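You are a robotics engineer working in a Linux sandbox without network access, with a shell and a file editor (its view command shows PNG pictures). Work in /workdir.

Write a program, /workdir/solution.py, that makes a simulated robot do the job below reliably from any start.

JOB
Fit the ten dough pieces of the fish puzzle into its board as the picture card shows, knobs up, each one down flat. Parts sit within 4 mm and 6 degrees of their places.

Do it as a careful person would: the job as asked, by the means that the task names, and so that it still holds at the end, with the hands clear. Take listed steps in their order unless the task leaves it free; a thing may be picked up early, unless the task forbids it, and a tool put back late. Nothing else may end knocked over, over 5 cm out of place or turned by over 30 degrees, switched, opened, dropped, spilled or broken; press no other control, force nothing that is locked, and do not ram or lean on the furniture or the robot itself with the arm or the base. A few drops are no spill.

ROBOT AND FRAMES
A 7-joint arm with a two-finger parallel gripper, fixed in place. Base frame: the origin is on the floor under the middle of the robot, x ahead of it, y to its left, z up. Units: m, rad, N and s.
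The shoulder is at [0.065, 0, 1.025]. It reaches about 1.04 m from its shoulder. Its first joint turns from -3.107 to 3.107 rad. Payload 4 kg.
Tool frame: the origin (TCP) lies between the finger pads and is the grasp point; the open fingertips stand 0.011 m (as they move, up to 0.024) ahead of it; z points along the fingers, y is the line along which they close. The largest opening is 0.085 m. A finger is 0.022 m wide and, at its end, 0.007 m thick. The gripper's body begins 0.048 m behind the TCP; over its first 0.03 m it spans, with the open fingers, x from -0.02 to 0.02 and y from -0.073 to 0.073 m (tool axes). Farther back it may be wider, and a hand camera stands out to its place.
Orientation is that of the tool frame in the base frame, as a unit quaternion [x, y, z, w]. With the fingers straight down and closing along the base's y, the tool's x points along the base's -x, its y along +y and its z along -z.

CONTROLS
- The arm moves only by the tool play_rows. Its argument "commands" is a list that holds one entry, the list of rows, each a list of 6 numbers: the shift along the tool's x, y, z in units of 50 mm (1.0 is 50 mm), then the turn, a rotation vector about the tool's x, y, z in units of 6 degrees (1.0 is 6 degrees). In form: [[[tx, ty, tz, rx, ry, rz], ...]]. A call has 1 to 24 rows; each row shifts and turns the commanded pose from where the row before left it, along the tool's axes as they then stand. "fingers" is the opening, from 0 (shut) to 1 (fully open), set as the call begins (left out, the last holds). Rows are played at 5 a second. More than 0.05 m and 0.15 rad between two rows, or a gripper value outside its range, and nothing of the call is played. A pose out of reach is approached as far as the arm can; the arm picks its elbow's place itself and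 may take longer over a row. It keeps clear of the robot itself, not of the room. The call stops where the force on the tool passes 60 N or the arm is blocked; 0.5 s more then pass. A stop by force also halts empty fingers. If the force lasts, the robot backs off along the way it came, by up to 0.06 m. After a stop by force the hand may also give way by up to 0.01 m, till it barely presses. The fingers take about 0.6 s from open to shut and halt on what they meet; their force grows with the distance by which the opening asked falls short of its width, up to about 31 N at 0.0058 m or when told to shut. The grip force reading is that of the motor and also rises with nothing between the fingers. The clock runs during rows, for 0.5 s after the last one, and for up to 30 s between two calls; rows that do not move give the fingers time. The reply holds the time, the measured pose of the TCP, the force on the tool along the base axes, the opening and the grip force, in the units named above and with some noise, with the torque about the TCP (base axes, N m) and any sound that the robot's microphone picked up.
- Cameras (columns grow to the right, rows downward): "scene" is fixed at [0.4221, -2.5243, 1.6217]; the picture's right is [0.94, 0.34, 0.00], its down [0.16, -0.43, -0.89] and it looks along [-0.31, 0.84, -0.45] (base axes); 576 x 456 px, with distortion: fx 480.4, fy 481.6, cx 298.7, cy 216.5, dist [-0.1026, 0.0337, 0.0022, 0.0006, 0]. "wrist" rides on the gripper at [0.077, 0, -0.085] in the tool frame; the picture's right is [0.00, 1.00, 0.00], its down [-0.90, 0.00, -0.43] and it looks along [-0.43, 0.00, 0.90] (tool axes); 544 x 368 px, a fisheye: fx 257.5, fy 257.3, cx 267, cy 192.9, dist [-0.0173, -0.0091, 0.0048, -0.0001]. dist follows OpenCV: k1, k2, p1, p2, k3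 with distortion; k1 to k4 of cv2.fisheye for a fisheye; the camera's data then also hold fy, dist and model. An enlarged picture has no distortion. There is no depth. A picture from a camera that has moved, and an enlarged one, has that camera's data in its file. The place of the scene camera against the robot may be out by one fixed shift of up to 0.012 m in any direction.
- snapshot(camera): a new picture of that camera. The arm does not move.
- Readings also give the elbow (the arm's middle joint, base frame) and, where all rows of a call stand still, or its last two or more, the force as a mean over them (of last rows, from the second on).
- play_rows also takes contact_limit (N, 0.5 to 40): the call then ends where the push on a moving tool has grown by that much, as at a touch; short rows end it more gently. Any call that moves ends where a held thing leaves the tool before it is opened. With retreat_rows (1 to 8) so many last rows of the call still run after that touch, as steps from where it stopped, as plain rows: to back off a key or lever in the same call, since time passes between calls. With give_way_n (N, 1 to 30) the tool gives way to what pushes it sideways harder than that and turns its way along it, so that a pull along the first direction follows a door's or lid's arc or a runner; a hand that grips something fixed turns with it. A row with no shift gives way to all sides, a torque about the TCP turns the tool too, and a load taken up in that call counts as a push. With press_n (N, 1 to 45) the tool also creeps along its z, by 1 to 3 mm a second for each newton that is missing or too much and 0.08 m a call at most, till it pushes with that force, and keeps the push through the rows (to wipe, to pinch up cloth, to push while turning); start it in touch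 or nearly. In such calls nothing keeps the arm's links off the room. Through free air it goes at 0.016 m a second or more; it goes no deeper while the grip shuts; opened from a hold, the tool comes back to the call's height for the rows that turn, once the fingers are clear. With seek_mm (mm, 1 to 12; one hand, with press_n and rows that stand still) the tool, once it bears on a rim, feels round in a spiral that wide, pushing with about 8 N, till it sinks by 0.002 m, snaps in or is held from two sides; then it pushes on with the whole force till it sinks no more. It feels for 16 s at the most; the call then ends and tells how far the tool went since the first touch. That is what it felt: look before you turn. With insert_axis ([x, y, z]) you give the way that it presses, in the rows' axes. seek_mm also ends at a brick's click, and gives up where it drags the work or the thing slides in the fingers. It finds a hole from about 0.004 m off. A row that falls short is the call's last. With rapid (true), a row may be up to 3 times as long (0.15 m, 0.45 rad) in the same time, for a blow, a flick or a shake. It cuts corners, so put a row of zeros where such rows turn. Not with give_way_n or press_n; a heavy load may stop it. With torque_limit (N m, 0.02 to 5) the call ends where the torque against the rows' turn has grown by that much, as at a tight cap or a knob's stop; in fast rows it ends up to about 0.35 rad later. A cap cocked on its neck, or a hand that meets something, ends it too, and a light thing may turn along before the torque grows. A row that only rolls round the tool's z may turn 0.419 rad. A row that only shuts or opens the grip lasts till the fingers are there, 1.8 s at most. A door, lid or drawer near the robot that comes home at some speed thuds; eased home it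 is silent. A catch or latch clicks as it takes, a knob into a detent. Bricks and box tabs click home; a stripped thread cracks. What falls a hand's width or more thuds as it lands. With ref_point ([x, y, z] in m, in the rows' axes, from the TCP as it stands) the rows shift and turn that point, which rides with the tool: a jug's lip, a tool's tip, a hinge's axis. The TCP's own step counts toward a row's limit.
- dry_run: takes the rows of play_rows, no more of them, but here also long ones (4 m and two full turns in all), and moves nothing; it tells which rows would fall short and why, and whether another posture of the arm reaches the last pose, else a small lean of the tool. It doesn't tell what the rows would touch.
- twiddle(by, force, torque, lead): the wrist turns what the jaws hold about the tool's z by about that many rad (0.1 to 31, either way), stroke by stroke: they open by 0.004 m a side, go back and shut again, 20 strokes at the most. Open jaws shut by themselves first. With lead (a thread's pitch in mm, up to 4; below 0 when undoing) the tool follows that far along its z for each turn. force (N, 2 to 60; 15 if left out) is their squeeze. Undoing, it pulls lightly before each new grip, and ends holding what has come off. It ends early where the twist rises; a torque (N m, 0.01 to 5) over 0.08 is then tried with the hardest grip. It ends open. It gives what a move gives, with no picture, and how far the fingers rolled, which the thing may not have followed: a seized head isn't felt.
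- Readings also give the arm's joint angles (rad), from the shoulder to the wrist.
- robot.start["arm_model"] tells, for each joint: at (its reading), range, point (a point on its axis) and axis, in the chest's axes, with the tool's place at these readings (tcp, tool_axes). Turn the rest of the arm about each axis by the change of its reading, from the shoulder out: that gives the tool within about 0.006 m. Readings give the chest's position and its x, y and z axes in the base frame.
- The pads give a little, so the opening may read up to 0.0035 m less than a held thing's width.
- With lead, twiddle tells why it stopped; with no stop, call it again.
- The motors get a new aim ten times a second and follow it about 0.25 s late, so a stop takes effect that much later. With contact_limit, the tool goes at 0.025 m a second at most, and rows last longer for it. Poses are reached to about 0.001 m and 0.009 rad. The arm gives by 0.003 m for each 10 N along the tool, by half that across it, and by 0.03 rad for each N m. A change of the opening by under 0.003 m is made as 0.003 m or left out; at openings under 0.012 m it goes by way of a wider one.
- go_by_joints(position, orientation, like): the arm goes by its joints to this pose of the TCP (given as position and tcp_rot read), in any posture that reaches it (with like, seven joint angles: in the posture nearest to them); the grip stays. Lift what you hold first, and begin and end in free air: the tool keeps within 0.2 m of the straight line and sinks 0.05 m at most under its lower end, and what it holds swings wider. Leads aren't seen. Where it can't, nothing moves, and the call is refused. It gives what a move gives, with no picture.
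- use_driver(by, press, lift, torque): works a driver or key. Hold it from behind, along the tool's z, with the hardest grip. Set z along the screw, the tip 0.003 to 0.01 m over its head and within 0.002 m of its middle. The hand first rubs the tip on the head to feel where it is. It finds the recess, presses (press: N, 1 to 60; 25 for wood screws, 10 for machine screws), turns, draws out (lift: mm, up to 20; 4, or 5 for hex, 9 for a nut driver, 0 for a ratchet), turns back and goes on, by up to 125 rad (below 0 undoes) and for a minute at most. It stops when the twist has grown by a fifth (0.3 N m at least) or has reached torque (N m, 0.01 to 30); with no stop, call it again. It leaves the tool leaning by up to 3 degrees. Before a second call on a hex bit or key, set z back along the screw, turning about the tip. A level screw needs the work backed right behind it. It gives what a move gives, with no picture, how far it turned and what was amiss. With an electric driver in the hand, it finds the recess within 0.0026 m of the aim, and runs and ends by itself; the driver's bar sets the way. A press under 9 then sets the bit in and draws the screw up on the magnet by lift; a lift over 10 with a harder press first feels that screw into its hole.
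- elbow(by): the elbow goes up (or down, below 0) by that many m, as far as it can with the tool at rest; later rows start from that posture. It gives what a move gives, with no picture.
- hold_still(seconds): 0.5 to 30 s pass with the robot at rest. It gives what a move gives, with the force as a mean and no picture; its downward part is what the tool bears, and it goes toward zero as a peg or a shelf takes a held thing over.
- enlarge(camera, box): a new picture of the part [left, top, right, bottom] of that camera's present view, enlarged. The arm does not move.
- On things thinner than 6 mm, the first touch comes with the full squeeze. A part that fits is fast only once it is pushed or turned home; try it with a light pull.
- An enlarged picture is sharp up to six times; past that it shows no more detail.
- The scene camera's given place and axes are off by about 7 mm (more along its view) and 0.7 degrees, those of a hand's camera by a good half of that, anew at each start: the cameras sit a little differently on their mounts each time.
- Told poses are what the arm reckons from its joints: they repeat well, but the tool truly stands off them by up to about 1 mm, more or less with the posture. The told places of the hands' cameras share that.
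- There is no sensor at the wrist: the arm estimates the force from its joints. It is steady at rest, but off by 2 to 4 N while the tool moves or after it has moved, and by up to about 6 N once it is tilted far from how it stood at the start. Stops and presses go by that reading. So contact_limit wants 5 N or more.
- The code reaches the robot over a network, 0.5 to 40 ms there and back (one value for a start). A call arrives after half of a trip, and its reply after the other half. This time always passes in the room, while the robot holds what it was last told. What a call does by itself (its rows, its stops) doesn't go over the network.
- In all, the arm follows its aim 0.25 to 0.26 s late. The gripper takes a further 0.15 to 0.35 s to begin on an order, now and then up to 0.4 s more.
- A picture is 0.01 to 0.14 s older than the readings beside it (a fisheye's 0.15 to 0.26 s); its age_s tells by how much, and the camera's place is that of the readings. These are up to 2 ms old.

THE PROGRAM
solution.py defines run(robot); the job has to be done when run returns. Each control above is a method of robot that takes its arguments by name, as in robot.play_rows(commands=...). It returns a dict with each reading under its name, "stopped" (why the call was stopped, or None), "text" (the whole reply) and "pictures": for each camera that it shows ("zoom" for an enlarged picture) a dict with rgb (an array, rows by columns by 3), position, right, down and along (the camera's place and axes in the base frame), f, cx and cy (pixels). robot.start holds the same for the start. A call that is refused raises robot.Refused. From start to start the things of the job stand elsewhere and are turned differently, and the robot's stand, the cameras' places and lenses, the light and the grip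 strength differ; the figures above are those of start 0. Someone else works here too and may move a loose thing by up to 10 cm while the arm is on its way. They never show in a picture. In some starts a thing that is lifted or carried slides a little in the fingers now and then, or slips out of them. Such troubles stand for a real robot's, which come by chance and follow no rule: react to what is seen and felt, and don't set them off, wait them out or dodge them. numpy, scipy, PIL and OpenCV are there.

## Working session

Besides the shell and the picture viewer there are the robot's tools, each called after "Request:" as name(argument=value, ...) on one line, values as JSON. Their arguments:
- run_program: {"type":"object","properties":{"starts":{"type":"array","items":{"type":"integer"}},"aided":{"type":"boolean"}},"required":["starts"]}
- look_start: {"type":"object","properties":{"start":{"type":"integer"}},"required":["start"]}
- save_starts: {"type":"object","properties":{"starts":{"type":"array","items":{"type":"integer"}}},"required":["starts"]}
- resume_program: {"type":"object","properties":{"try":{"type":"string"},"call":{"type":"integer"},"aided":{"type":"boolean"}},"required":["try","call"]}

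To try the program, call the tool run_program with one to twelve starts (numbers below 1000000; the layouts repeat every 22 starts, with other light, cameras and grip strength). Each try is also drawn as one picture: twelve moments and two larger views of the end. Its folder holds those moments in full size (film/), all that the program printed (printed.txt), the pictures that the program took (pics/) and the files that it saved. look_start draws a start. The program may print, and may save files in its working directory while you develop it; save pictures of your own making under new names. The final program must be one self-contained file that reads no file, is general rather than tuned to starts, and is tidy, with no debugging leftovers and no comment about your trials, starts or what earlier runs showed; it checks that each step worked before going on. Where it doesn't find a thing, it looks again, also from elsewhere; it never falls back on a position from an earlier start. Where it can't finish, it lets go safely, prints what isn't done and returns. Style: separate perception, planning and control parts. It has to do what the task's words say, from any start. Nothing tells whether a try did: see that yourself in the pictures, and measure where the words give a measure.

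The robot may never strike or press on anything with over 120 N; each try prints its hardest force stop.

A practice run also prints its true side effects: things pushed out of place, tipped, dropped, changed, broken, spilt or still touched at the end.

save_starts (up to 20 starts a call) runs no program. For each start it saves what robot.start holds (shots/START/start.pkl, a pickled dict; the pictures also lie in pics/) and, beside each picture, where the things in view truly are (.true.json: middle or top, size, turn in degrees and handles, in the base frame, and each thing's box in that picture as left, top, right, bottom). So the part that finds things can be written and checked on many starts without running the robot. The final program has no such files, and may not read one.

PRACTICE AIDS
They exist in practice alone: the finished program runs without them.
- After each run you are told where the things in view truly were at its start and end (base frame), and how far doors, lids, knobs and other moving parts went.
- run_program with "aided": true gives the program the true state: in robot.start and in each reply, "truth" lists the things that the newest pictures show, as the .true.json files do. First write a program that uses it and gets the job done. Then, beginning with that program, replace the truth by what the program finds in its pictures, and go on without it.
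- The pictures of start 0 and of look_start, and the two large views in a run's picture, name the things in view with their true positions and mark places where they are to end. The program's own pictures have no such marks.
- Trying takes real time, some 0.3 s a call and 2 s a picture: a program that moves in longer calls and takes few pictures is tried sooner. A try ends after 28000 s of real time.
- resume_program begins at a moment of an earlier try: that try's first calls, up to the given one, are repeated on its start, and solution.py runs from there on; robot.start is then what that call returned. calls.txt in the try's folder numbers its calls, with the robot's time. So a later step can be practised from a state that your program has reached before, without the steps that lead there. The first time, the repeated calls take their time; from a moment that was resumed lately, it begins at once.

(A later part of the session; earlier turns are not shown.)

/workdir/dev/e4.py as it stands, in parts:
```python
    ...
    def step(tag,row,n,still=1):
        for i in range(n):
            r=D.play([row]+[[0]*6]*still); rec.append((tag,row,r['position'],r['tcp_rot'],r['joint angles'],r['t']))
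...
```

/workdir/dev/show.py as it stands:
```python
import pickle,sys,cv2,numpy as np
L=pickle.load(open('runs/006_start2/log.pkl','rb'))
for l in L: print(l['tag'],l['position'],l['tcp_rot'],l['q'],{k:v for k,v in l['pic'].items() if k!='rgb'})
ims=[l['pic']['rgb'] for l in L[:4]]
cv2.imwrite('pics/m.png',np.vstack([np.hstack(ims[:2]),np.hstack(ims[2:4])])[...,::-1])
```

```bash
mkdir -p /workdir/src; cd /workdir; cat > src/a_model.py <<'E'
"""Fit the ten knobbed dough pieces of the fish puzzle into its board.

The file has four parts: the model of the puzzle and the hand, perception
(wrist camera only), planning, and control.  Units are m, rad and N.
"""
from collections import namedtuple

import cv2
import numpy as np
from scipy.ndimage import gaussian_filter1d
from scipy.optimize import least_squares
from scipy.spatial.transform import Rotation

# ======================================================================
# Model
# ======================================================================

MM = 0.001
DEG = np.pi / 180
UP = np.array([0.0, 0.0, 1.0])

# Corners of the cutting pattern in the board's frame (mm, head toward -x).
NODES = dict(
    nose=(-125.9, -2.05), h1=(-107.94, 28.2), h2=(-71.82, 50.09), m1=(-61.85, 0.09),
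    h3=(-71.82, -47.72), h4=(-107.76, -27.09), t1=(-21.77, 59.93), c1=(-14.15, 7.89),
    b1=(-21.8, -57.89), t2=(36.09, 49.94), c2=(26.12, -3.71), b2=(36.27, -45.55),
    t3=(74.13, 21.9), b3=(74.21, -19.69), c3=(74.17, 2.13), tm=(112.17, -1.78),
    tt=(125.82, 57.71), tb=(120.03, -63.33), f1=(2.65, 93.88), f2=(47.9, 79.83),
    g1=(2.45, -89.82), g2=(26.01, -87.61))
FISH = "h4 h3 b1 g1 g2 b2 b3 tb tm tt t3 t2 f2 f1 t1 h2 h1 nose"
# The picture on the card: name, colour and corners of each piece.
PATTERN = (
    ("head", "yellow", "nose h4 h3 m1 h2 h1"),
    ("upper front", "red", "m1 c1 t1 h2"),
    ("lower front", "blue", "h3 b1 c1 m1"),
    ("upper middle", "orange", "c1 c2 t2 t1"),
    ("lower middle", "pink", "b1 b2 c2 c1"),
    ("rear", "green", "b2 b3 t3 t2 c2"),
    ("upper tail", "purple", "c3 tm tt t3"),
    ("lower tail", "orange", "b3 tb tm c3"),
    ("top fin", "blue", "t1 t2 f2 f1"),
    ("belly fin", "red", "b1 g1 g2 b2"))

TABLE_HEIGHT = 0.73          # nominal; measured during the camera calibration
BOARD_HALF = (0.150, 0.115)
BOARD_TOP = 17 * MM
RECESS_FLOOR = 7 * MM
PIECE_TOP = 13 * MM
KNOB_MIDDLE = 28 * MM
KNOB_TOP = 34 * MM
KNOB_RADIUS = 6.5 * MM
CARD_HALF_WIDTH, CARD_HEIGHT, CARD_LEAN = 0.17, 0.26, 26 * DEG

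FINGERTIP = 24 * MM          # ahead of the TCP when nearly shut
FINGER_HALF_WIDTH = 11 * MM
# Spheres (x, y, z, radius) in the tool frame that enclose the hand and the wrist.
HAND = np.array([
    (0, 0.045, -0.06, 0.026), (0, -0.045, -0.06, 0.026), (0, 0, -0.10, 0.047),
    (0, 0, -0.16, 0.047), (0, 0, -0.22, 0.047), (0, 0, -0.31, 0.065), (0.08, 0, -0.10, 0.03),
    (0.045, 0.02, -0.16, 0.035), (0.045, -0.02, -0.16, 0.035), (-0.035, 0, -0.12, 0.03)])


def wrap(angle):
    return (angle + np.pi) % (2 * np.pi) - np.pi


def unit(vectors):
    return vectors / (np.linalg.norm(vectors, axis=-1, keepdims=True) + 1e-12)


def frame(position=(0, 0, 0), axes=np.eye(3)):
    """A pose as a 4 x 4 matrix."""
    pose = np.eye(4)
    pose[:3, :3], pose[:3, 3] = axes, position
    return pose


def turn(vector):
    return Rotation.from_rotvec(vector).as_matrix()


def flat(x, y, z, yaw):
    """The pose of a thing that lies level."""
    return frame((x, y, z), turn(yaw * UP))


def carry_points(pose, points):
    return points @ pose[:3, :3].T + pose[:3, 3]


def nudged(pose, step):
    """The pose shifted by step[:3] and turned about its own origin by step[3:6], in base axes."""
    return frame(pose[:3, 3] + step[:3], turn(step[3:6]) @ pose[:3, :3])


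def difference(pose, other):
    """The step that takes `other` to `pose`."""
    return np.r_[pose[:3, 3] - other[:3, 3],
                 Rotation.from_matrix(pose[:3, :3] @ other[:3, :3].T).as_rotvec()]


def yaw_of(pose):
    return np.arctan2(pose[1, 0] - pose[0, 1], pose[0, 0] + pose[1, 1])


def lean_of(pose):
    return np.arccos(np.clip(pose[2, 2], -1, 1))


def at_height(outline, z):
    return np.c_[outline, np.broadcast_to(z, len(outline))]


def edge_normals(outline):
    along = unit(np.roll(outline, -1, 0) - outline)
    return np.c_[along[:, 1], -along[:, 0]]


def grown(outline, by):
    """A counter-clockwise polygon with all its edges moved outward."""
    after = edge_normals(outline)
    before = np.roll(after, 1, 0)
    return outline + by * (before + after) / (1 + (before * after).sum(1, keepdims=True))


def centroid(outline):
    following = np.roll(outline, -1, 0)
    cross = outline[:, 0] * following[:, 1] - outline[:, 1] * following[:, 0]
    return ((outline + following) * cross[:, None]).sum(0) / (3 * cross.sum())


def pattern_outline(corners):
    return np.array([NODES[name] for name in corners.split()]) * MM


def rectangle(half):
    return np.array([(-1, -1), (1, -1), (1, 1), (-1, 1)]) * np.array(half)


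def rim_samples(outline, margin, spacing):
    """Points along the straight parts of a polygon, and the outward normal at each."""
    points, normals = [], []
    for start, end, normal in zip(outline, np.roll(outline, -1, 0), edge_normals(outline)):
        length = np.linalg.norm(end - start)
        share = np.linspace(margin, length - margin, int((length - 2 * margin) / spacing) + 1) / length
        points.append(start + share[:, None] * (end - start))
        normals.append(np.tile(normal, (len(share), 1)))
    return np.concatenate(points), np.concatenate(normals)


# Points on a solid's outline, with the heights of its upper and lower edge there.
Rim = namedtuple("Rim", "points normals upper lower")


class Piece:
    """One piece.  Its origin lies on its underside, below the knob."""

    def __init__(self, name, colour, corners):
        self.name, self.colour = f"{colour} {name}", colour
        outline = grown(pattern_outline(corners), -0.7 * MM)
        middle = centroid(outline)
        self.outline = outline - middle
        self.place = flat(*middle, RECESS_FLOOR, 0)
        self.radius = np.linalg.norm(self.outline, axis=1).max()
        points, normals = rim_samples(self.outline, 4 * MM, 1.5 * MM)
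        self.rim = Rim(points, normals, np.full(len(points), 12.4 * MM), np.full(len(points), 1.6 * MM))


def board_rim():
    inner, outward = rim_samples(RECESS, 4 * MM, 2.5 * MM)
    outer, normals = rim_samples(rectangle(BOARD_HALF), 20 * MM, 5 * MM)
    lower = np.r_[np.full(len(inner), RECESS_FLOOR), np.zeros(len(outer))]
    return Rim(np.r_[inner, outer], np.r_[-outward, normals], np.full(len(lower), BOARD_TOP), lower)


PIECES = [Piece(*entry) for entry in PATTERN]
RECESS = grown(pattern_outline(FISH), 0.9 * MM)
BOARD_RIM = board_rim()

E
cat > src/c_planning.py <<'E'

# ======================================================================
# Planning
# ======================================================================

class Stance(namedtuple("Stance", "point yaw tilt")):
    """A hand pose, given by the point where a held knob's middle is.

    The camera sits on the side opposite to `yaw`.  A positive `tilt` about the
    closing axis points the fingers toward the camera's side and leaves the pads upright.
    """

    def pose(self):
        ahead = np.array([np.cos(self.yaw), np.sin(self.yaw), 0])
        axes = np.c_[-ahead, np.cross(UP, ahead), -UP] @ turn([0, self.tilt, 0])
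        # The lowest corner of the fingertips stays a fixed way under the knob's middle.
        across = -4 * MM * np.clip(self.tilt / (20 * DEG), -1, 1)
        corner = (FINGER_HALF_WIDTH - abs(across)) * abs(np.sin(self.tilt))
        depth = (9.5 * MM - corner) / np.cos(self.tilt)
        return frame(self.point - axes @ [across, 0, FINGERTIP - depth], axes)

    def at(self, point):
        return self._replace(point=np.array(point, float))

    def raised(self, by):
        return self.at(self.point + by * UP)

    def level(self, z):
        return self.at([*self.point[:2], z])

    def toward(self, other, share):
        return Stance(*(a + share * (b - a) for a, b in zip(self, other)))


def knob_of(pose):
    return carry_points(pose, KNOB_MIDDLE * UP)


class Planner:
    """Chooses hand poses and ways that the arm reaches, clear of the room and the card."""

    TILTS = np.array([-10, 0, 8, 16, 24, 32, 40, 48, 55]) * DEG
    STEP = 10 * DEG

    def __init__(self, start):
        model = start["arm_model"]
        points = np.array(model["point"])
        self.shoulder = points[1] + start["chest position"]
        self.upper_arm = np.linalg.norm(points[3] - points[1])
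        self.forearm = np.linalg.norm(points[5] - points[3])
        self.hand = np.linalg.norm(model["tcp"] - points[5])
        self.table = None
        self.card = None

    def azimuth(self, point):
        return np.arctan2(*(point - self.shoulder)[1::-1])

    def radius(self, point):
        return np.linalg.norm((point - self.shoulder)[:2])

    def around(self, azimuth, radius, z):
        return np.r_[self.shoulder[:2] + radius * np.array([np.cos(azimuth), np.sin(azimuth)]), z]

    def unwound(self, point, yaw):
        """The same direction, counted so that the last joint stays inside its range."""
        middle = self.azimuth(point) - np.pi
        return middle + wrap(yaw - middle)

    def facing(self, point, turned=0.0, tilt=0.0):
        """A stance with the camera on the far side, or turned away from that by an angle."""
        return Stance(np.array(point, float), self.azimuth(point) - np.pi + turned, tilt)

    def raised_elbow(self, pose):
        """The wrist and the highest place of the elbow for a tool pose."""
        wrist = pose[:3, 3] - self.hand * pose[:3, 2]
        span = np.linalg.norm(wrist - self.shoulder)
        along = (wrist - self.shoulder) / span
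        foot = (span ** 2 + self.upper_arm ** 2 - self.forearm ** 2) / (2 * span)
        rise = np.sqrt(max(self.upper_arm ** 2 - foot ** 2, 0))
        return wrist, self.shoulder + foot * along + rise * unit(UP - along[2] * along)

    def clearance(self, pose):
        """The least room between the hand and the card or what may stand beside and behind the table."""
        centres, radii = carry_points(pose, HAND[:, :3]), HAND[:, 3]
        room = np.full(len(radii), 1.0)
        if self.table is not None:
            x, y, z = carry_points(np.linalg.inv(self.table.pose), centres).T
            beside = np.minimum(self.table.half[0] - abs(x), self.table.half[1] - y) + 15 * MM
            room = np.minimum(beside, z - KNOB_TOP + 25 * MM)
        if self.card is not None:
            x, y, z = carry_points(np.linalg.inv(self.card), centres).T
            before = z * np.sin(CARD_LEAN) - y * np.cos(CARD_LEAN)
            room = np.minimum(room, np.max([abs(x) - CARD_HALF_WIDTH, z - CARD_HEIGHT, before], 0))
        return (room - radii).min()

    def strain(self, stance):
        """How awkward a stance is; infinite where it is out of reach or too near to something."""
        pose = stance.pose()
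        wrist, elbow = self.raised_elbow(pose)
        spare = self.upper_arm + self.forearm - np.linalg.norm(wrist - self.shoulder)
        forearm, fingers = unit(wrist - elbow), pose[:3, 2]
        bend = np.arccos(forearm @ fingers)
        hinge = unit(np.cross(fingers, forearm))
        roll = np.arctan2(-np.cross(hinge, pose[:3, 1]) @ fingers, hinge @ pose[:3, 1])
        plain_roll = np.pi + stance.yaw - self.azimuth(wrist)
        roll = abs(plain_roll + wrap(roll - plain_roll))
        room = self.clearance(pose)
        if not 0.014 < spare < 0.44 or roll > 2.75 or not 0.3 < bend < 1.9 or room < 0:
            return np.inf
        excess = np.array([(0.06 - spare) / 0.03, (roll - 2.0) / 0.5, (bend - 1.6) / 0.3,
                           (0.6 - bend) / 0.2, (0.04 - room) / 0.02])
        return (np.maximum(excess, 0) ** 2).sum()

    def grip_costs(self, point, yaws):
        """The cost of working at a point for each yaw (rows) and tilt (columns)."""
        costs = np.array([[self.strain(Stance(point, self.unwound(point, yaw), tilt))
                           for tilt in self.TILTS] for yaw in yaws])
        return costs + ((self.TILTS - 16 * DEG) / (25 * DEG)) ** 2

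    def transfer(self, source, goal, avoid=()):
        """The best stances to take a piece from one pose to another with one grip, and their cost.

        Grips near the yaws in `avoid` are shunned.
        """
        start, end = knob_of(source), knob_of(goal)
        twist = yaw_of(goal) - yaw_of(source)
        yaws = np.arange(0, 2 * np.pi, self.STEP)
        costs = self.grip_costs(start, yaws) + self.grip_costs(end, yaws + twist)
        turning = abs(self.unwound(end, yaws + twist) - self.unwound(start, yaws))
        costs += 0.1 * turning[:, None] ** 2
        for yaw in avoid:
            costs += 2.0 * (abs(wrap(yaws - yaw)) < 25 * DEG)[:, None]
        row, column = np.unravel_index(costs.argmin(), costs.shape)
        yaw, tilt = yaws[row], self.TILTS[column]
        return (costs[row, column], Stance(start, self.unwound(start, yaw), tilt),
                Stance(end, self.unwound(end, yaw + twist), tilt))

    def route(self, start, end):
        """Waypoints from one stance to another along which the arm has room, or None."""
        ways = [[end], [start.at(end.point), end], [end.at(start.point), end]]
        middle = (start.point + end.point) / 2
        centre = middle if self.table is None else self.table.pose[:3, 3]
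        for radius in (0.52, 0.44, 0.6):
            hub = self.around(self.azimuth(centre), radius, max(start.point[2], end.point[2]))
            ways.append([start.at(hub), end.at(hub), end])
        allowed = max([cost for cost in map(self.strain, (start, end)) if np.isfinite(cost)], default=0)

        def cost(way):
            legs = list(zip([start] + way, way))
            worst = max(self.strain(a.toward(b, share)) for a, b in legs for share in np.linspace(0.1, 1, 10))
            length = sum(np.linalg.norm(b.point - a.point) for a, b in legs)
            return max(worst - allowed, 0) + 3 * length + 0.2 * len(way)

        costs = [cost(way) for way in ways]
        return ways[np.argmin(costs)] if np.isfinite(min(costs)) else None

E
cat > dev/e6.py <<'E'
import pickle
Table=namedtuple('Table','pose half')
class Arm:
    def __init__(s,robot,pl):
        s.robot=robot; s.state=robot.start; s.pl=pl; s.log=[]
        T=s.pose(); yaw=pl.unwound(T[:3,3],np.arctan2(T[1,1],T[0,1])-np.pi/2)
        s.stance=Stance(T[:3,3]+0.0145*T[:3,2],yaw,0.); s.w=robot.start['pictures']['wrist']
        w=s.w; s.cam=np.linalg.inv(T)@frame(w['position'],np.c_[w['right'],w['down'],w['along']])
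    def pose(s): return frame(s.state['position'],Rotation.from_quat(s.state['tcp_rot']).as_matrix())
    def play(s,rows,**kw):
        for k in range(0,len(rows),24):
            s.state=s.robot.play_rows(commands=[[[float(v) for v in r] for r in rows[k:k+24]]],**kw)
            if s.state['stopped']: print('STOP',s.state['stopped'],s.state['text'][:300]); return False
        return True
    def follow(s,way,step=0.04,ang=0.13,still=0,**kw):
        rows=[];T=s.pose();a=s.stance
        for b in way:
            n=int(max(1,np.ceil(np.linalg.norm(b.point-a.point)/step-1e-6),np.ceil(np.hypot(b.yaw-a.yaw,b.tilt-a.tilt)/ang)))
            for i in range(1,n+1):
                U=a.toward(b,i/n).pose(); D=np.linalg.inv(T)@U; T=U
                rows.append(np.r_[D[:3,3]/0.05,Rotation.from_matrix(D[:3,:3]).as_rotvec()/(6*DEG)])
            a=b
        ok=s.play(rows+[[0]*6]*still,**kw); s.stance=a
        return ok
    def travel(s,b,**kw):
        way=s.pl.route(s.stance,b)
        if way is None: print('no route'); way=[b]
        ok=s.follow(way,**kw); s.report('travel%d'%len(way)); return ok
    def report(s,tag):
        e=difference(s.pose(),s.stance.pose())
        print(' ',tag,'err',np.round(e[:3]*1e3,1),np.round(e[3:]/DEG,1),'q',np.round(s.state['joint angles'],2),'elbow drop',round(s.pl.raised_elbow(s.pose())[1][2]-s.state['elbow'][2],3),'g',s.state['grip_width'],s.state['grip_force'],'F',s.state['force'])
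    def settle(s,b):
        T=b.pose(); s.state=s.robot.go_by_joints(position=T[:3,3].tolist(),orientation=Rotation.from_matrix(T[:3,:3]).as_quat().tolist(),like=s.state['joint angles']); s.stance=b
        s.play([[0]*6]*2)
    def rec(s,tag,r,key,**kw):
        s.truth=r.get('truth')
        s.log.append(dict(tag=tag,pic=r['pictures'][key],tool=s.pose(),cmd=s.stance.pose(),stance=tuple(s.stance),grip=s.state['grip_width'],gf=s.state['grip_force'],truth=s.truth,**kw))
    def snap(s,tag,**kw): s.rec(tag,s.robot.snapshot(camera='wrist'),'wrist',**kw)
    def zoom(s,tag,P,rad,**kw):
        a=np.linspace(0,2*np.pi,16); q=carry_points(np.linalg.inv(s.pose()@s.cam),P+rad*np.c_[np.cos(a),np.sin(a),0*a])
        r=np.hypot(q[:,0],q[:,1]); th=np.arctan2(r,q[:,2]); k=s.w['dist']; td=th*(1+k[0]*th**2+k[1]*th**4+k[2]*th**6+k[3]*th**8)
        uv=np.c_[s.w['cx']+s.w['f']*td*q[:,0]/r,s.w['cy']+s.w['fy']*td*q[:,1]/r]
        box=[int(v) for v in (*np.maximum(uv.min(0),0),*np.minimum(uv.max(0),[544,368]))]
        s.rec(tag,s.robot.enlarge(camera='wrist',box=box),'zoom',box=box,**kw)
def truth_pose(t,piece=None):
    T=flat(*t['centre'][:2],t['foot_top_z'][0],t['yaw']*DEG)
    if piece is not None: T=T@flat(*-(piece.outline.min(0)+piece.outline.max(0))/2,0,0)
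    return T
def run(robot):
    np.set_printoptions(suppress=True,linewidth=200)
    pl=Planner(robot.start); A=Arm(robot,pl); W={}
    def upd():
        for t in A.truth or []:
            if t['name']=='puzzle board': W['board']=truth_pose(t)
            if t['name']=='puzzle piece':
                k=min(range(10),key=lambda i:abs(SIZES[i]-t['size'][:2]).sum()); c=[i for i in range(10) if abs(SIZES[i]-t['size'][:2]).sum()<0.0005]
                if len(c)>1:
                    if all(i in W for i in c): k=min(c,key=lambda i:np.linalg.norm(W[i][:2,3]-t['centre'][:2]))
                    else: k=[i for i in c if i not in W][0]
                W[k]=truth_pose(t,PIECES[k]); W[k,'t']=t
    SIZES=np.array([[0.062,0.093],[0.056,0.058],[0.056,0.064],[0.056,0.062],[0.056,0.064],[0.047,0.09],[0.05,0.055],[0.044,0.06],[0.066,0.042],[0.054,0.042]])
    try:
        A.travel(pl.facing(pl.around(45*DEG,0.52,1.1),0,0.4),still=2); A.snap('over'); upd()
        B=W['board']; pl.table=Table(flat(*pl.around(45*DEG,0.66,0.73),-45*DEG),(0.42,0.34)); pl.card=B@flat(0,0.145,0,0)
        for turned,tilt,h in ((0,24,0.16),(-90,0,0.14),(-90,24,0.2),(90,0,0.2),(90,24,0.14),(0,0,0.12)):
            B=W['board']; A.travel(pl.facing(B[:3,3]+h*UP,turned*DEG,tilt*DEG),still=2); A.snap('cal'); A.zoom('cal',B[:3,3],0.13); upd()
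        for i in (8,3,1,0,6,5,7,4,2,9):
            P=PIECES[i]; cost,a,b=pl.transfer(W[i],W['board']@P.place)
            print(i,'cost',round(cost,1),'tilt',round(a.tilt/DEG),'r',round(pl.radius(a.point),2),round(pl.radius(b.point),2),'turn',round((b.yaw-a.yaw)/DEG))
            if not np.isfinite(cost): continue
            A.follow([A.stance.level(0.83)]); A.travel(a.level(0.83),fingers=0.33); A.follow([a.raised(0.035)],still=2)
            A.zoom('pre',W[i][:3,3]+0.01*UP,0.07,i=i); upd(); a=a.at(knob_of(W[i]))
            A.settle(a.raised(0.035)); A.follow([a],step=0.012,still=2); A.zoom('open',W[i][:3,3]+0.01*UP,0.06,i=i)
            A.play([[0]*6]*4,fingers=0.143); A.report('shut'); A.zoom('shut',W[i][:3,3]+0.01*UP,0.06,i=i)
            if not A.follow([a.level(0.807)],step=0.012): continue
            if not A.travel(b.level(0.807),step=0.02,ang=0.08,still=2): A.snap('lost',i=i); upd(); continue
            A.snap('high',i=i); upd(); G=W['board']@P.place; b=b.at(knob_of(G))
            A.follow([b.raised(0.017)],step=0.01); A.settle(b.raised(0.017)); A.snap('hover',i=i); A.zoom('hover',G[:3,3]+0.02*UP,0.075,i=i); upd()
            print('  hover truth',np.round(difference(W[i],G)*[1e3,1e3,1e3,57,57,57],1),W[i,'t']['tilt'])
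            A.follow([b.raised(0.007)],step=0.001,contact_limit=6,still=2); A.report('mid'); A.zoom('mid',G[:3,3]+0.02*UP,0.075,i=i); upd()
            print('  mid truth',np.round(difference(W[i],G)*[1e3,1e3,1e3,57,57,57],1),W[i,'t']['tilt'])
            if W[i][2,3]<0.7455:
                A.follow([b],step=0.001,contact_limit=6,still=2); A.report('down')
            A.play([[0]*6]*4,fingers=0.3); A.follow([b.raised(0.04)],step=0.012,still=2); A.snap('after',i=i); A.zoom('after',G[:3,3]+0.01*UP,0.075,i=i); upd()
            print('  end truth',np.round(difference(W[i],G)*[1e3,1e3,1e3,57,57,57],1),W[i,'t']['tilt'])
        A.follow([A.stance.level(0.85)]); A.travel(pl.facing(W['board'][:3,3]+0.16*UP,0,24*DEG),still=2); A.snap('end'); A.zoom('end',W['board'][:3,3],0.13)
    finally:
        pickle.dump(A.log,open('log.pkl','wb'))
E
cat src/a_model.py src/c_planning.py dev/e6.py > solution.py; python - <<'E'
import sys; sys.path.insert(0,'/workdir')
from solution import *
import time
st=pickle.load(open('/workdir/shots/0/start.pkl','rb')); pl=Planner(st); print(pl.shoulder,pl.upper_arm,pl.forearm,pl.hand)
t=time.time(); print(pl.transfer(flat(.7,.2,.73,1),flat(.5,.5,.737,-.8))); print(time.time()-t)
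for P in PIECES: print(P.name,np.round(P.place[:2,3]*1e3,1),round(P.radius*1e3),np.round(np.ptp(P.outline,axis=0)*1e3,1),len(P.rim.points))
E
```

```text
[6.5300e-02 4.0000e-04 1.0247e+00] 0.42073735275109575 0.3143629908243017 0.30950027463638863
(np.float64(0.32399999999999995), Stance(point=array([0.7  , 0.2  , 0.758]), yaw=np.float64(-1.7453292519943293), tilt=np.float64(0.2792526803190927)), Stance(point=array([0.5  , 0.5  , 0.765]), yaw=np.float64(-3.545329251994329), tilt=np.float64(0.2792526803190927)))
0.08031249046325684
yellow head [-89.1   0.7] 51 [62.5 95.6] 133
red upper front [-42.3  29.7] 35 [56.1 58.2] 111
blue lower front [-41.2 -24.9] 41 [56.  64.1] 119
orange upper middle [ 7. 30.] 40 [56.2 61.9] 115
pink lower middle [  4.9 -26.5] 40 [56.4 64. ] 117
green rear [49.6  1.5] 49 [46.7 93.1] 127
purple upper tail [100.   21.6] 42 [49.9 57.1] 98
orange lower tail [ 98.2 -22.5] 44 [44.2 62.8] 100
blue top fin [15.2 70.6] 37 [67.5 42.3] 97
red belly fin [ 10.6 -67.6] 33 [55.9 42.6] 87
```

Request:
run_program(starts=[0], aided=true)

```text
start 0: the program crashed; ended at 142 s after 123 calls; force stops 0; side effects: none; picture: runs/011_start0/film.png
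truly, at the start (base frame, m): puzzle board middle [0.47, 0.436, 0.738], turned -43.0 degrees; puzzle piece middle [0.701, 0.204, 0.747], turned -49.0 degrees; puzzle piece middle [0.408, 0.248, 0.747], turned -160.0 degrees; puzzle piece middle [0.459, 0.137, 0.747], turned 34.0 degrees; puzzle piece middle [0.308, 0.74, 0.747], turned 21.0 degrees; puzzle piece middle [0.532, 0.074, 0.747], turned -75.0 degrees; puzzle piece middle [0.222, 0.676, 0.747], turned 166.0 degrees; puzzle piece middle [0.56, 0.203, 0.747], turned 51.0 degrees; puzzle piece middle [0.212, 0.435, 0.747], turned 80.0 degrees; puzzle piece middle [0.629, 0.29, 0.747], turned -131.0 degrees; puzzle piece middle [0.089, 0.548, 0.747], turned 162.0 degrees
truly, at the end (base frame, m): puzzle board middle [0.47, 0.436, 0.738], turned -43.0 degrees; puzzle piece middle [0.403, 0.501, 0.755], turned -43.0 degrees; puzzle piece middle [0.46, 0.486, 0.755], turned -43.0 degrees; puzzle piece middle [0.459, 0.137, 0.747], turned 34.0 degrees; puzzle piece middle [0.308, 0.739, 0.747], turned 21.0 degrees; puzzle piece middle [0.532, 0.074, 0.747], turned -75.0 degrees; puzzle piece middle [0.222, 0.676, 0.747], turned 166.0 degrees; puzzle piece middle [0.549, 0.322, 0.764], turned 47.0 degrees; puzzle piece middle [0.212, 0.435, 0.747], turned 80.0 degrees; puzzle piece middle [0.63, 0.291, 0.747], turned -131.0 degrees; puzzle piece middle [0.089, 0.548, 0.747], turned 162.0 degrees; picture card middle [0.612, 0.7, 0.858], turned -44.0 degrees
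truly, parts that move: mini oven door turns from 0 (shut) to 88 (open) degrees: -0 at the start, -0 to -0 on the way, -0 at the end; top drawer slides from 0 (shut) to 475 (open) mm: 0 at the start, 0 to 0 on the way, 0 at the end; second drawer slides from 0 (shut) to 475 (open) mm: 0 at the start, 0 to 0 on the way, 0 at the end
0.0133 2.4 F [-1.6, 1.5, -1.4]
  travel1 err [-0.7 -0.2 -3. ] [-0.2 -0.2  0.2] q [ 1.48  1.05  0.85  1.18 -0.47  1.14 -1.35] elbow drop 0.047 g 0.0129 0.9 F [-1.4, -0.4, 0.4]
  hover truth [-0.2  0.2 17.   0.   0.   0. ] 0
  mid err [-0.6 -0.2 -0.5] [ 0.3  0.1 -0.4] q [ 1.47  1.09  0.82  1.21 -0.49  1.08 -1.35] elbow drop 0.047 g 0.0129 1.3 F [-2.4, -0.2, 0.0]
  mid truth [-0.1  0.2  5.   0.   0.   1. ] 1
  down err [0.1 0.5 0.2] [-0.2 -0.2  0.2] q [ 1.47  1.1   0.82  1.2  -0.49  1.08 -1.35] elbow drop 0.047 g 0.0129 2.0 F [-1.9, 0.5, 2.6]
  end truth [0.8 0.2 1.  0.  0.  0. ] 0
6 cost 0.3 tilt 16 r 0.54 0.62 turn -94
  travel2 err [0.9 0.6 0.8] [0.  0.2 0.3] q [ 0.13  0.7  -0.15  1.59 -0.23  0.76  1.32] elbow drop 0.004 g 0.0287 0.0 F [-0.1, 0.7, -1.8]
  shut err [-0.2 -0.1  0.4] [ 0.  -0.2  0.2] q [ 0.12  0.82 -0.17  1.65 -0.24  0.58  1.36] elbow drop 0.005 g 0.0129 2.3 F [-3.2, -0.7, 0.4]
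STOP stopped in row 9: the held thing left the tool; the commanded pose is now the measured one t: 142.0
position: [0.5579, 0.3587, 0.8238]
tcp_rot: [0.758, 0.637, 0.105, -0.09]
force: [-3.4, -0.9, 0.0]
torque: [0.27, -0.36, -0.15]
grip_width: 0.0115
grip_force: 0.1
joint angles: [0.452, 0.824, -0.113, 1.401, -0.194, 0.75, 1.007]
elbow: [0.3402, 0.13, 1.311]
joints allow a turn about the tool'
  travel2 err [  1.4 -25.2   0.2] [ 0.1  0.2 94.1] q [ 0.45  0.82 -0.11  1.4  -0.19  0.75  1.01] elbow drop 0.004 g 0.0115 0.1 F [-3.4, -0.9, 0.0]
5 cost 2.6 tilt 32 r 0.69 0.6 turn -209
Traceback (most recent call last):
  File "solution.py", line 406, in run
    A.follow([A.stance.level(0.83)]); A.travel(a.level(0.83),fingers=0.33); A.follow([a.raised(0.035)],still=2)
    ~~~~~~~~^^^^^^^^^^^^^^^^^^^^^^^^
  File "solution.py", line 358, in follow
    ok=s.play(rows+[[0]*6]*still,**kw); s.stance=a
  File "solution.py", line 347, in play
    s.state=s.robot.play_rows(commands=[[[float(v) for v in r] for r in rows[k:k+24]]],**kw)
            ~~~~~~~~~~~~~~~~~^^^^^^^^^^^^^^^^^^^^^^^^^^^^^^^^^^^^^^^^^^^^^^^^^^^^^^^^^^^^^^^
Refused: row 1 steps farther than a row can; nothing moved
```

```bash
cd /workdir; cut -c1-200 runs/011_start0/printed.txt | head -80
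```

```text
  travel1 err [-0.  -0.5  0.3] [-0.1 -0.1 -0.1] q [ 1.13  0.22  0.46  1.48 -0.14  1.07  0.13] elbow drop 0.002 g 0.0851 0.1 F [-1.9, -1.6, -0.1]
  travel1 err [-0.2 -0.3 -0.6] [ 0.2  0.2 -0.1] q [ 1.04  0.56  0.35  1.69 -0.42  0.52  0.36] elbow drop 0.005 g 0.0851 0.0 F [-2.9, 1.1, -0.6]
  travel1 err [-0.3  0.4  0.2] [-0.1 -0.1  0.1] q [ 1.18  0.92  0.82  1.16 -0.64  1.32 -1.17] elbow drop 0.038 g 0.0851 0.0 F [-1.5, 0.9, 0.5]
  travel1 err [0.2 0.4 0.4] [ 0.2 -0.   0. ] q [ 1.42  0.96  1.01  1.04 -0.36  1.4  -1.4 ] elbow drop 0.054 g 0.0851 0.2 F [-2.1, 1.6, -1.3]
  travel1 err [0.3 0.6 0. ] [-0.2 -0.3 -0. ] q [ 0.85  0.77  0.08  1.03 -0.05  1.34  1.61] elbow drop 0.003 g 0.0851 0.1 F [-1.8, -0.4, 0.0]
  travel1 err [-0.8 -0.8  0.1] [-0.3  0.1  0.3] q [ 0.55  0.89 -0.13  1.09 -0.33  1.28  1.88] elbow drop 0.005 g 0.0851 0.0 F [0.1, 0.4, 0.2]
  travel1 err [ 0.   0.2 -0.3] [ 0.1  0.  -0.3] q [ 1.04  0.87  0.47  1.18 -0.39  1.18  0.25] elbow drop 0.014 g 0.0851 0.1 F [-2.5, -0.4, 1.3]
8 cost 0.2 tilt 16 r 0.63 0.67 turn 88
  travel1 err [-0.5 -0.6 -1.3] [ 0.1 -0.2 -0. ] q [ 1.    1.08  0.97  1.11 -0.59  1.19 -1.09] elbow drop 0.061 g 0.0283 0.1 F [-3.1, 0.3, 0.7]
STOP stopped in row 4: the held thing left the tool; the commanded pose is now the measured one t: 34.4
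position: [0.6254, 0.2901, 0.7745]
tcp_rot: [0.898, -0.418, 0.124, 0.061]
force: [-2.2, 0.3, 2.6]
mean force: [-2.23, 0.39, 2.67]
torque: [0.14, -0.3, 0.03]
grip_width: 0.0157
grip_force: 2.1
joint angles: [0.986, 1.166, 0.918, 1.145, -0.628, 1.079, -1.087]
elbow: [0.281, 0.32, 1.1859]
joint
  shut err [-0.4 -0.3 -0.1] [-0.1  0.3  0. ] q [ 0.99  1.17  0.92  1.14 -0.63  1.08 -1.09] elbow drop 0.06 g 0.0157 2.1 F [-2.2, 0.3, 2.6]
  travel1 err [0.8 1.3 0.1] [-0.1 -0.1 -0.1] q [ 1.04  0.9   0.44  1.29 -0.45  0.76  0.16] elbow drop 0.013 g 0.0119 0.0 F [-1.6, -0.9, -0.2]
  hover truth [  98.5 -187.    -7.     0.     0.   -87.5] 0
  mid err [-1.1  0.5 -0.6] [-0.1 -0.1 -0.1] q [ 1.02  0.94  0.39  1.32 -0.44  0.68  0.15] elbow drop 0.011 g 0.0119 0.1 F [-1.2, 1.5, 1.2]
  mid truth [  98.5 -187.    -7.     0.     0.   -87.5] 0
  down err [ 0.2 -0.4  0.4] [0.4 0.2 0.3] q [ 1.    0.95  0.37  1.33 -0.44  0.66  0.17] elbow drop 0.011 g 0.0119 0.0 F [-2.8, 0.3, -0.8]
  end truth [  98.5 -187.    -7.     0.     0.   -87.5] 0
3 cost 0.8 tilt 24 r 0.78 0.62 turn -64
  travel1 err [-0.6 -1.2  1.1] [-0.3 -0.2  0.4] q [ 1.36  1.03  0.29  0.92 -0.32  0.81  0.14] elbow drop 0.005 g 0.0287 0.1 F [-2.2, -0.6, 0.9]
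  shut err [0.3 0.1 0.2] [ 0.1  0.  -0.1] q [ 1.35  1.12  0.26  0.97 -0.34  0.66  0.16] elbow drop 0.005 g 0.0129 2.4 F [-1.6, 0.7, 0.2]
STOP stopped in row 5: the held thing left the tool; the commanded pose is now the measured one t: 63.8
position: [0.3062, 0.7382, 0.8245]
tcp_rot: [0.799, 0.564, 0.17, -0.12]
force: [-1.4, 1.2, -0.5]
torque: [-0.26, -0.14, -0.16]
grip_width: 0.0119
grip_force: 0.2
joint angles: [1.354, 1.052, 0.265, 0.948, -0.314, 0.752, 0.147]
elbow: [0.1441, 0.3571, 1.2319]
joints allow a turn about the too
1 cost 0.5 tilt 16 r 0.42 0.63 turn 117
  travel1 err [ 0.1 -0.4 -0.9] [ 0.2 -0.1  0.1] q [ 1.48  0.72  1.    1.95 -0.49  0.74 -0.97] elbow drop 0.051 g 0.028 0.1 F [-1.3, 0.2, 0.9]
  shut err [-0.3 -0.2  0.2] [ 0.  -0.   0.1] q [ 1.38  0.83  0.84  1.99 -0.61  0.56 -0.91] elbow drop 0.048 g 0.0129 2.7 F [-0.6, 1.6, 0.9]
  travel2 err [-0.7 -0.  -0.4] [-0.1 -0.1  0.3] q [ 0.85  0.81  0.07  1.43 -0.31  0.69  0.76] elbow drop 0.002 g 0.0129 2.1 F [-1.2, -0.2, -0.4]
  hover truth [ 1.  -0.2 17.   0.   0.  -1. ] 0
  mid err [-0.2 -0.1 -0.5] [-0.1  0.3  0.3] q [ 0.84  0.87  0.05  1.44 -0.32  0.62  0.78] elbow drop 0.002 g 0.0129 1.7 F [0.2, 0.7, 1.0]
  mid truth [-0.  -1.2  6.   0.   0.   0. ] 0
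  down err [0.6 0.3 0.8] [ 0.1 -0.2 -0.2] q [ 0.84  0.87  0.05  1.45 -0.32  0.59  0.77] elbow drop 0.002 g 0.0123 2.0 F [-1.6, 0.1, 2.8]
  end truth [ 1.  -1.2  1.   0.   0.   0. ] 0
0 cost 0.0 tilt 16 r 0.67 0.6 turn 6
  travel1 err [ 1.2 -0.3  1.4] [-0.2  0.   0.2] q [ 0.74  1.05  0.81  1.04 -0.5   1.11 -0.8 ] elbow drop 0.041 g 0.0283 0.0 F [-2.0, 2.1, -0.2]
STOP stopped in row 4: the held thing left the tool; the commanded pose is now the measured one t: 107.4
position: [0.7022, 0.2005, 0.7749]
tcp_rot: [0.932, -0.336, 0.129, 0.046]
force: [-1.6, 1.5, -1.4]
mean force: [-1.52, 1.52, -1.3]
torque: [-0.1, -0.28, 0.03]
grip_width: 0.0133
grip_force: 2.4
joint angles: [0.731, 1.129, 0.761, 1.105, -0.536, 0.96, -0.792]
elbow: [0.35, 0.25, 1.2001]
join
  shut err [-0.5 -0.6  0.3] [0.2 0.2 0.4] q [ 0.73  1.13  0.76  1.1  -0.54  0.96 -0.79] elbow drop 0.042 g 0.0133 2.4 F [-1.6, 1.5, -1.4]
  travel1 err [-0.7 -0.2 -3. ] [-0.2 -0.2  0.2] q [ 1.48  1.05  0.85  1.18 -0.47  1.14 -1.35] elbow drop 0.047 g 0.0129 0.9 F [-1.4, -0.4, 0.4]
  hover truth [-0.2  0.2 17.   0.   0.   0. ] 0
  mid err [-0.6 -0.2 -0.5] [ 0.3  0.1 -0.4] q [ 1.47  1.09  0.82  1.21 -0.49  1.08 -1.35] elbow drop 0.047 g 0.0129 1.3 F [-2.4, -0.2, 0.0]
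  mid truth [-0.1  0.2  5.   0.   0.   1. ] 1
  down err [0.1 0.5 0.2] [-0.2 -0.2  0.2] q [ 1.47  1.1   0.82  1.2  -0.49  1.08 -1.35] elbow drop 0.047 g 0.0129 2.0 F [-1.9, 0.5, 2.6]
  end truth [0.8 0.2 1.  0.  0.  0. ] 0
6 cost 0.3 tilt 16 r 0.54 0.62 turn -94
  travel2 err [0.9 0.6 0.8] [0.  0.2 0.3] q [ 0.13  0.7  -0.15  1.59 -0.23  0.76  1.32] elbow drop 0.004 g 0.0287 0.0 F [-0.1, 0.7, -1.8]
  shut err [-0.2 -0.1  0.4] [ 0.  -0.2  0.2] q [ 0.12  0.82 -0.17  1.65 -0.24  0.58  1.36] elbow drop 0.005 g 0.0129 2.3 F [-3.2, -0.7, 0.4]
STOP stopped in row 9: the held thing left the tool; the commanded pose is now the measured one t: 142.0
position: [0.5579, 0.3587, 0.8238]
tcp_rot: [0.758, 0.637, 0.105, -0.09]
force: [-3.4, -0.9, 0.0]
torque: [0.27, -0.36, -0.15]
grip_width: 0.0115
grip_force: 0.1
joint angles: [0.452, 0.824, -0.113, 1.401, -0.194, 0.75, 1.007]
```

View /workdir/runs/011_start0/film.png

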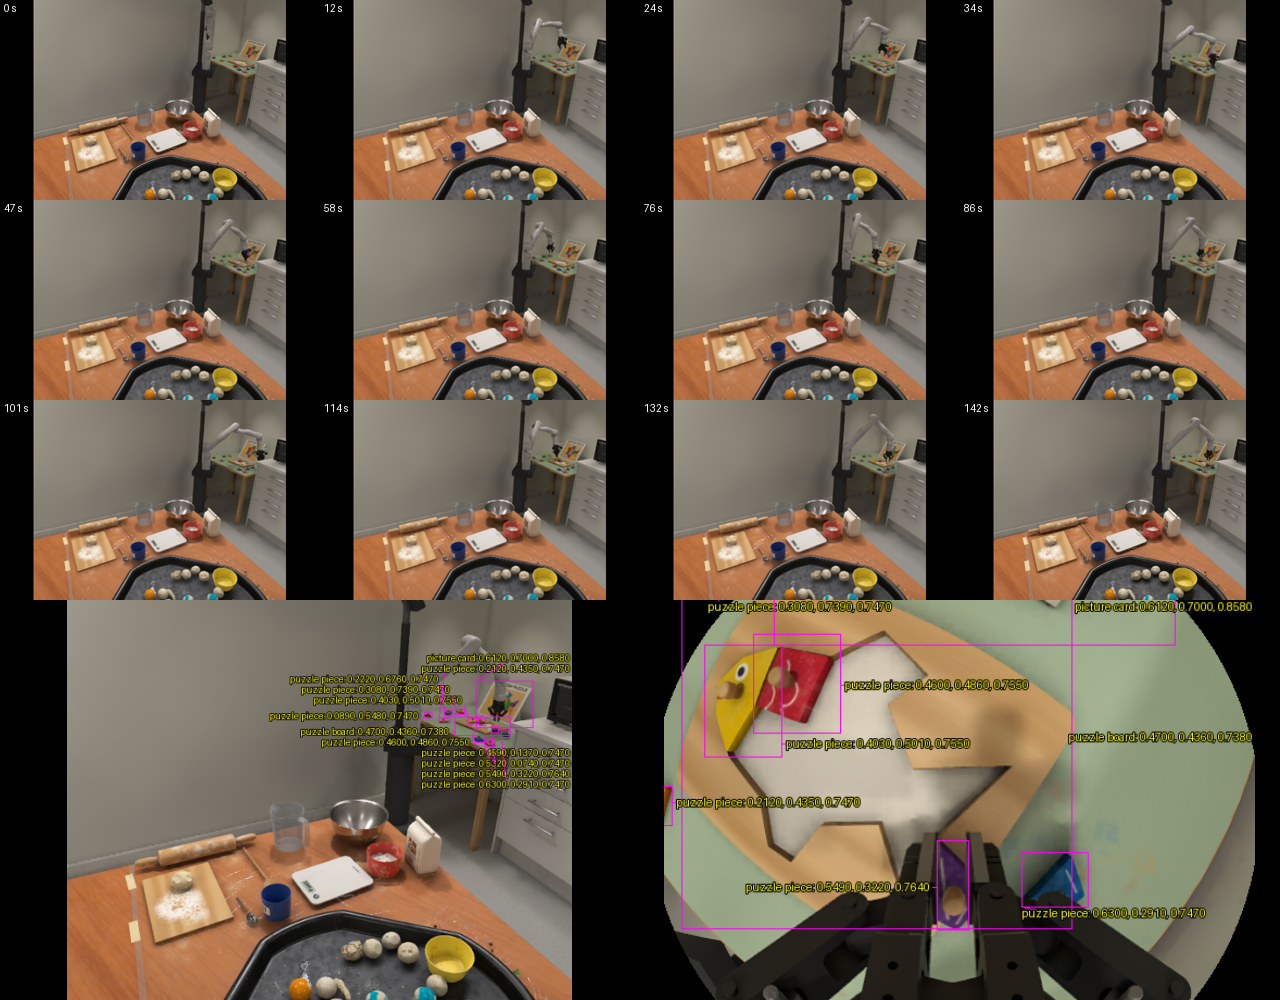

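```bash
cd /workdir; cat > dev/mont.py <<'E'
import pickle,sys,cv2,numpy as np
L=pickle.load(open(sys.argv[1]+'/log.pkl','rb')); tags=sys.argv[2].split(','); n=int(sys.argv[3]); sz=int(sys.argv[4]) if len(sys.argv)>4 else 400
ims=[]
for l in L:
    if l['tag'] in tags and 'dist' not in l['pic']:
        im=l['pic']['rgb']; k=sz/max(im.shape[:2]); im=cv2.resize(im,None,fx=k,fy=k,interpolation=cv2.INTER_AREA); o=np.zeros((sz,sz,3),np.uint8); o[:im.shape[0],:im.shape[1]]=im[:sz,:sz]
        cv2.putText(o,f"{l['tag']} {l.get('i','')} {l['grip']} {l['gf']}",(3,18),0,.55,(255,255,255),2); ims.append(o)
ims=ims[:24]
while len(ims)%n: ims.append(ims[0]*0)
cv2.imwrite('pics/m.png',np.vstack([np.hstack(ims[r:r+n]) for r in range(0,len(ims),n)])[...,::-1])
E
python dev/mont.py runs/011_start0 open,shut,hover,mid 4 380
```

```text
(no output)
```

View /workdir/pics/m.png

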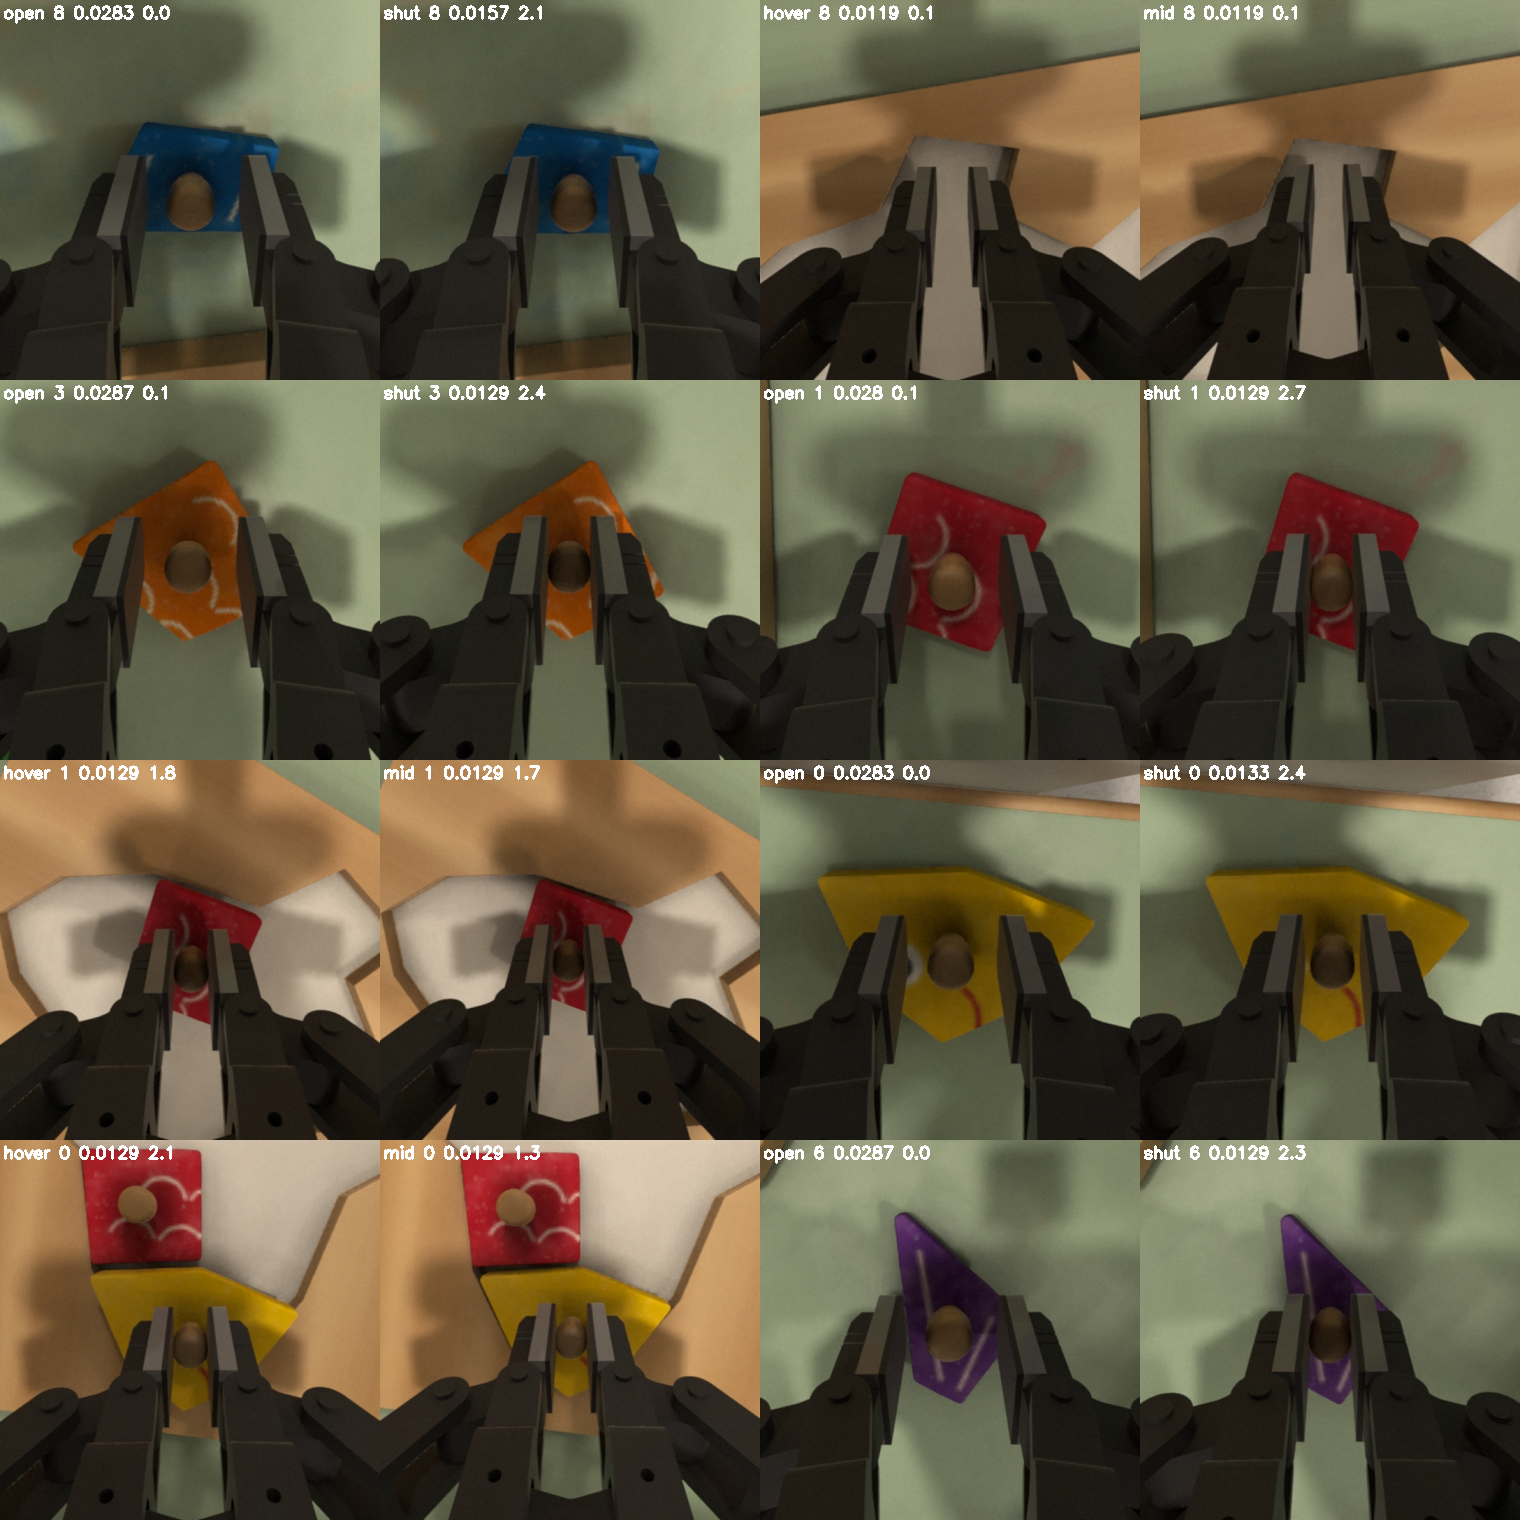

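```bash
cd /workdir; sed -n '1,/^def run(robot)/p' dev/e6.py | sed '$d' > dev/armlib.py; cat >> dev/armlib.py <<'E'
SIZES=np.array([[0.062,0.093],[0.056,0.058],[0.056,0.064],[0.056,0.062],[0.056,0.064],[0.047,0.09],[0.05,0.055],[0.044,0.06],[0.066,0.042],[0.054,0.042]])
def upd(A,W):
    for t in A.truth or []:
        if t['name']=='puzzle board': W['board']=truth_pose(t)
        if t['name']=='puzzle piece':
            k=min(range(10),key=lambda i:abs(SIZES[i]-t['size'][:2]).sum()); c=[i for i in range(10) if abs(SIZES[i]-t['size'][:2]).sum()<0.0005]
            if len(c)>1:
                if all(i in W for i in c): k=min(c,key=lambda i:np.linalg.norm(W[i][:2,3]-t['centre'][:2]))
                else: k=[i for i in c if i not in W][0]
            W[k]=truth_pose(t,PIECES[k]); W[k,'t']=t
E
sed -i "s/print('STOP',s.state\['stopped'\],s.state\['text'\]\[:300\])/print('   STOP',s.state['stopped'][:50])/" dev/armlib.py
cat > dev/e7.py <<'E'
def run(robot):
    np.set_printoptions(suppress=True,linewidth=200)
    pl=Planner(robot.start); A=Arm(robot,pl); W={}
    g=lambda:(round(A.state['t'],1),round(A.state['grip_width']*1e3,1),A.state['grip_force'])
    try:
        A.travel(pl.facing(pl.around(45*DEG,0.52,1.1),0,0.4),still=2); A.snap('over'); upd(A,W)
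        n=0
        for f,i in ((0.143,1),(0.13,2),(0.118,4),(0.105,6)):
          for tilt in (0,16,32):
            for deep in (0,0.003):
                a=pl.facing(knob_of(W[i]),(40 if n%2 else -30)*DEG,tilt*DEG).raised(-deep); n+=1
                A.follow([A.stance.level(0.81)]); A.follow([a.level(0.81)],fingers=0.33); A.settle(a.raised(0.02)); A.follow([a],step=0.012,still=2)
                A.zoom('open',W[i][:3,3]+0.01*UP,0.06,i=i); upd(A,W); T0=W[i]
                A.play([[0]*6],fingers=f); o=[g()]; A.play([[0]*6]*3); o.append(g()); A.zoom('shut',W[i][:3,3]+0.01*UP,0.06,i=i)
                ok=A.follow([a.raised(0.008)],step=0.004); o.append(g())
                if ok:
                    ok=A.follow([a.raised(0.045),a.raised(0.045)._replace(yaw=a.yaw+0.6),a.raised(0.045),a.raised(0.004)],step=0.02,ang=0.08,still=2); o.append(g())
                if ok:
                    A.zoom('lift',W[i][:3,3]+0.014*UP,0.06,i=i); upd(A,W); e=np.round(difference(W[i],T0)*[1e3,1e3,1e3,57,57,57],0),W[i,'t']['tilt']
                    A.follow([a],step=0.002)
                else: e=None
                print(f,i,tilt,deep,o,e)
                A.play([[0]*6],fingers=0.33); A.play([[0]*6]*2); A.zoom('rel',W[i][:3,3]+0.01*UP,0.06,i=i); upd(A,W)
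    finally:
        pickle.dump(A.log,open('log.pkl','wb'))
E
cat src/a_model.py src/c_planning.py dev/armlib.py dev/e7.py > solution.py
```

```text
(no output)
```

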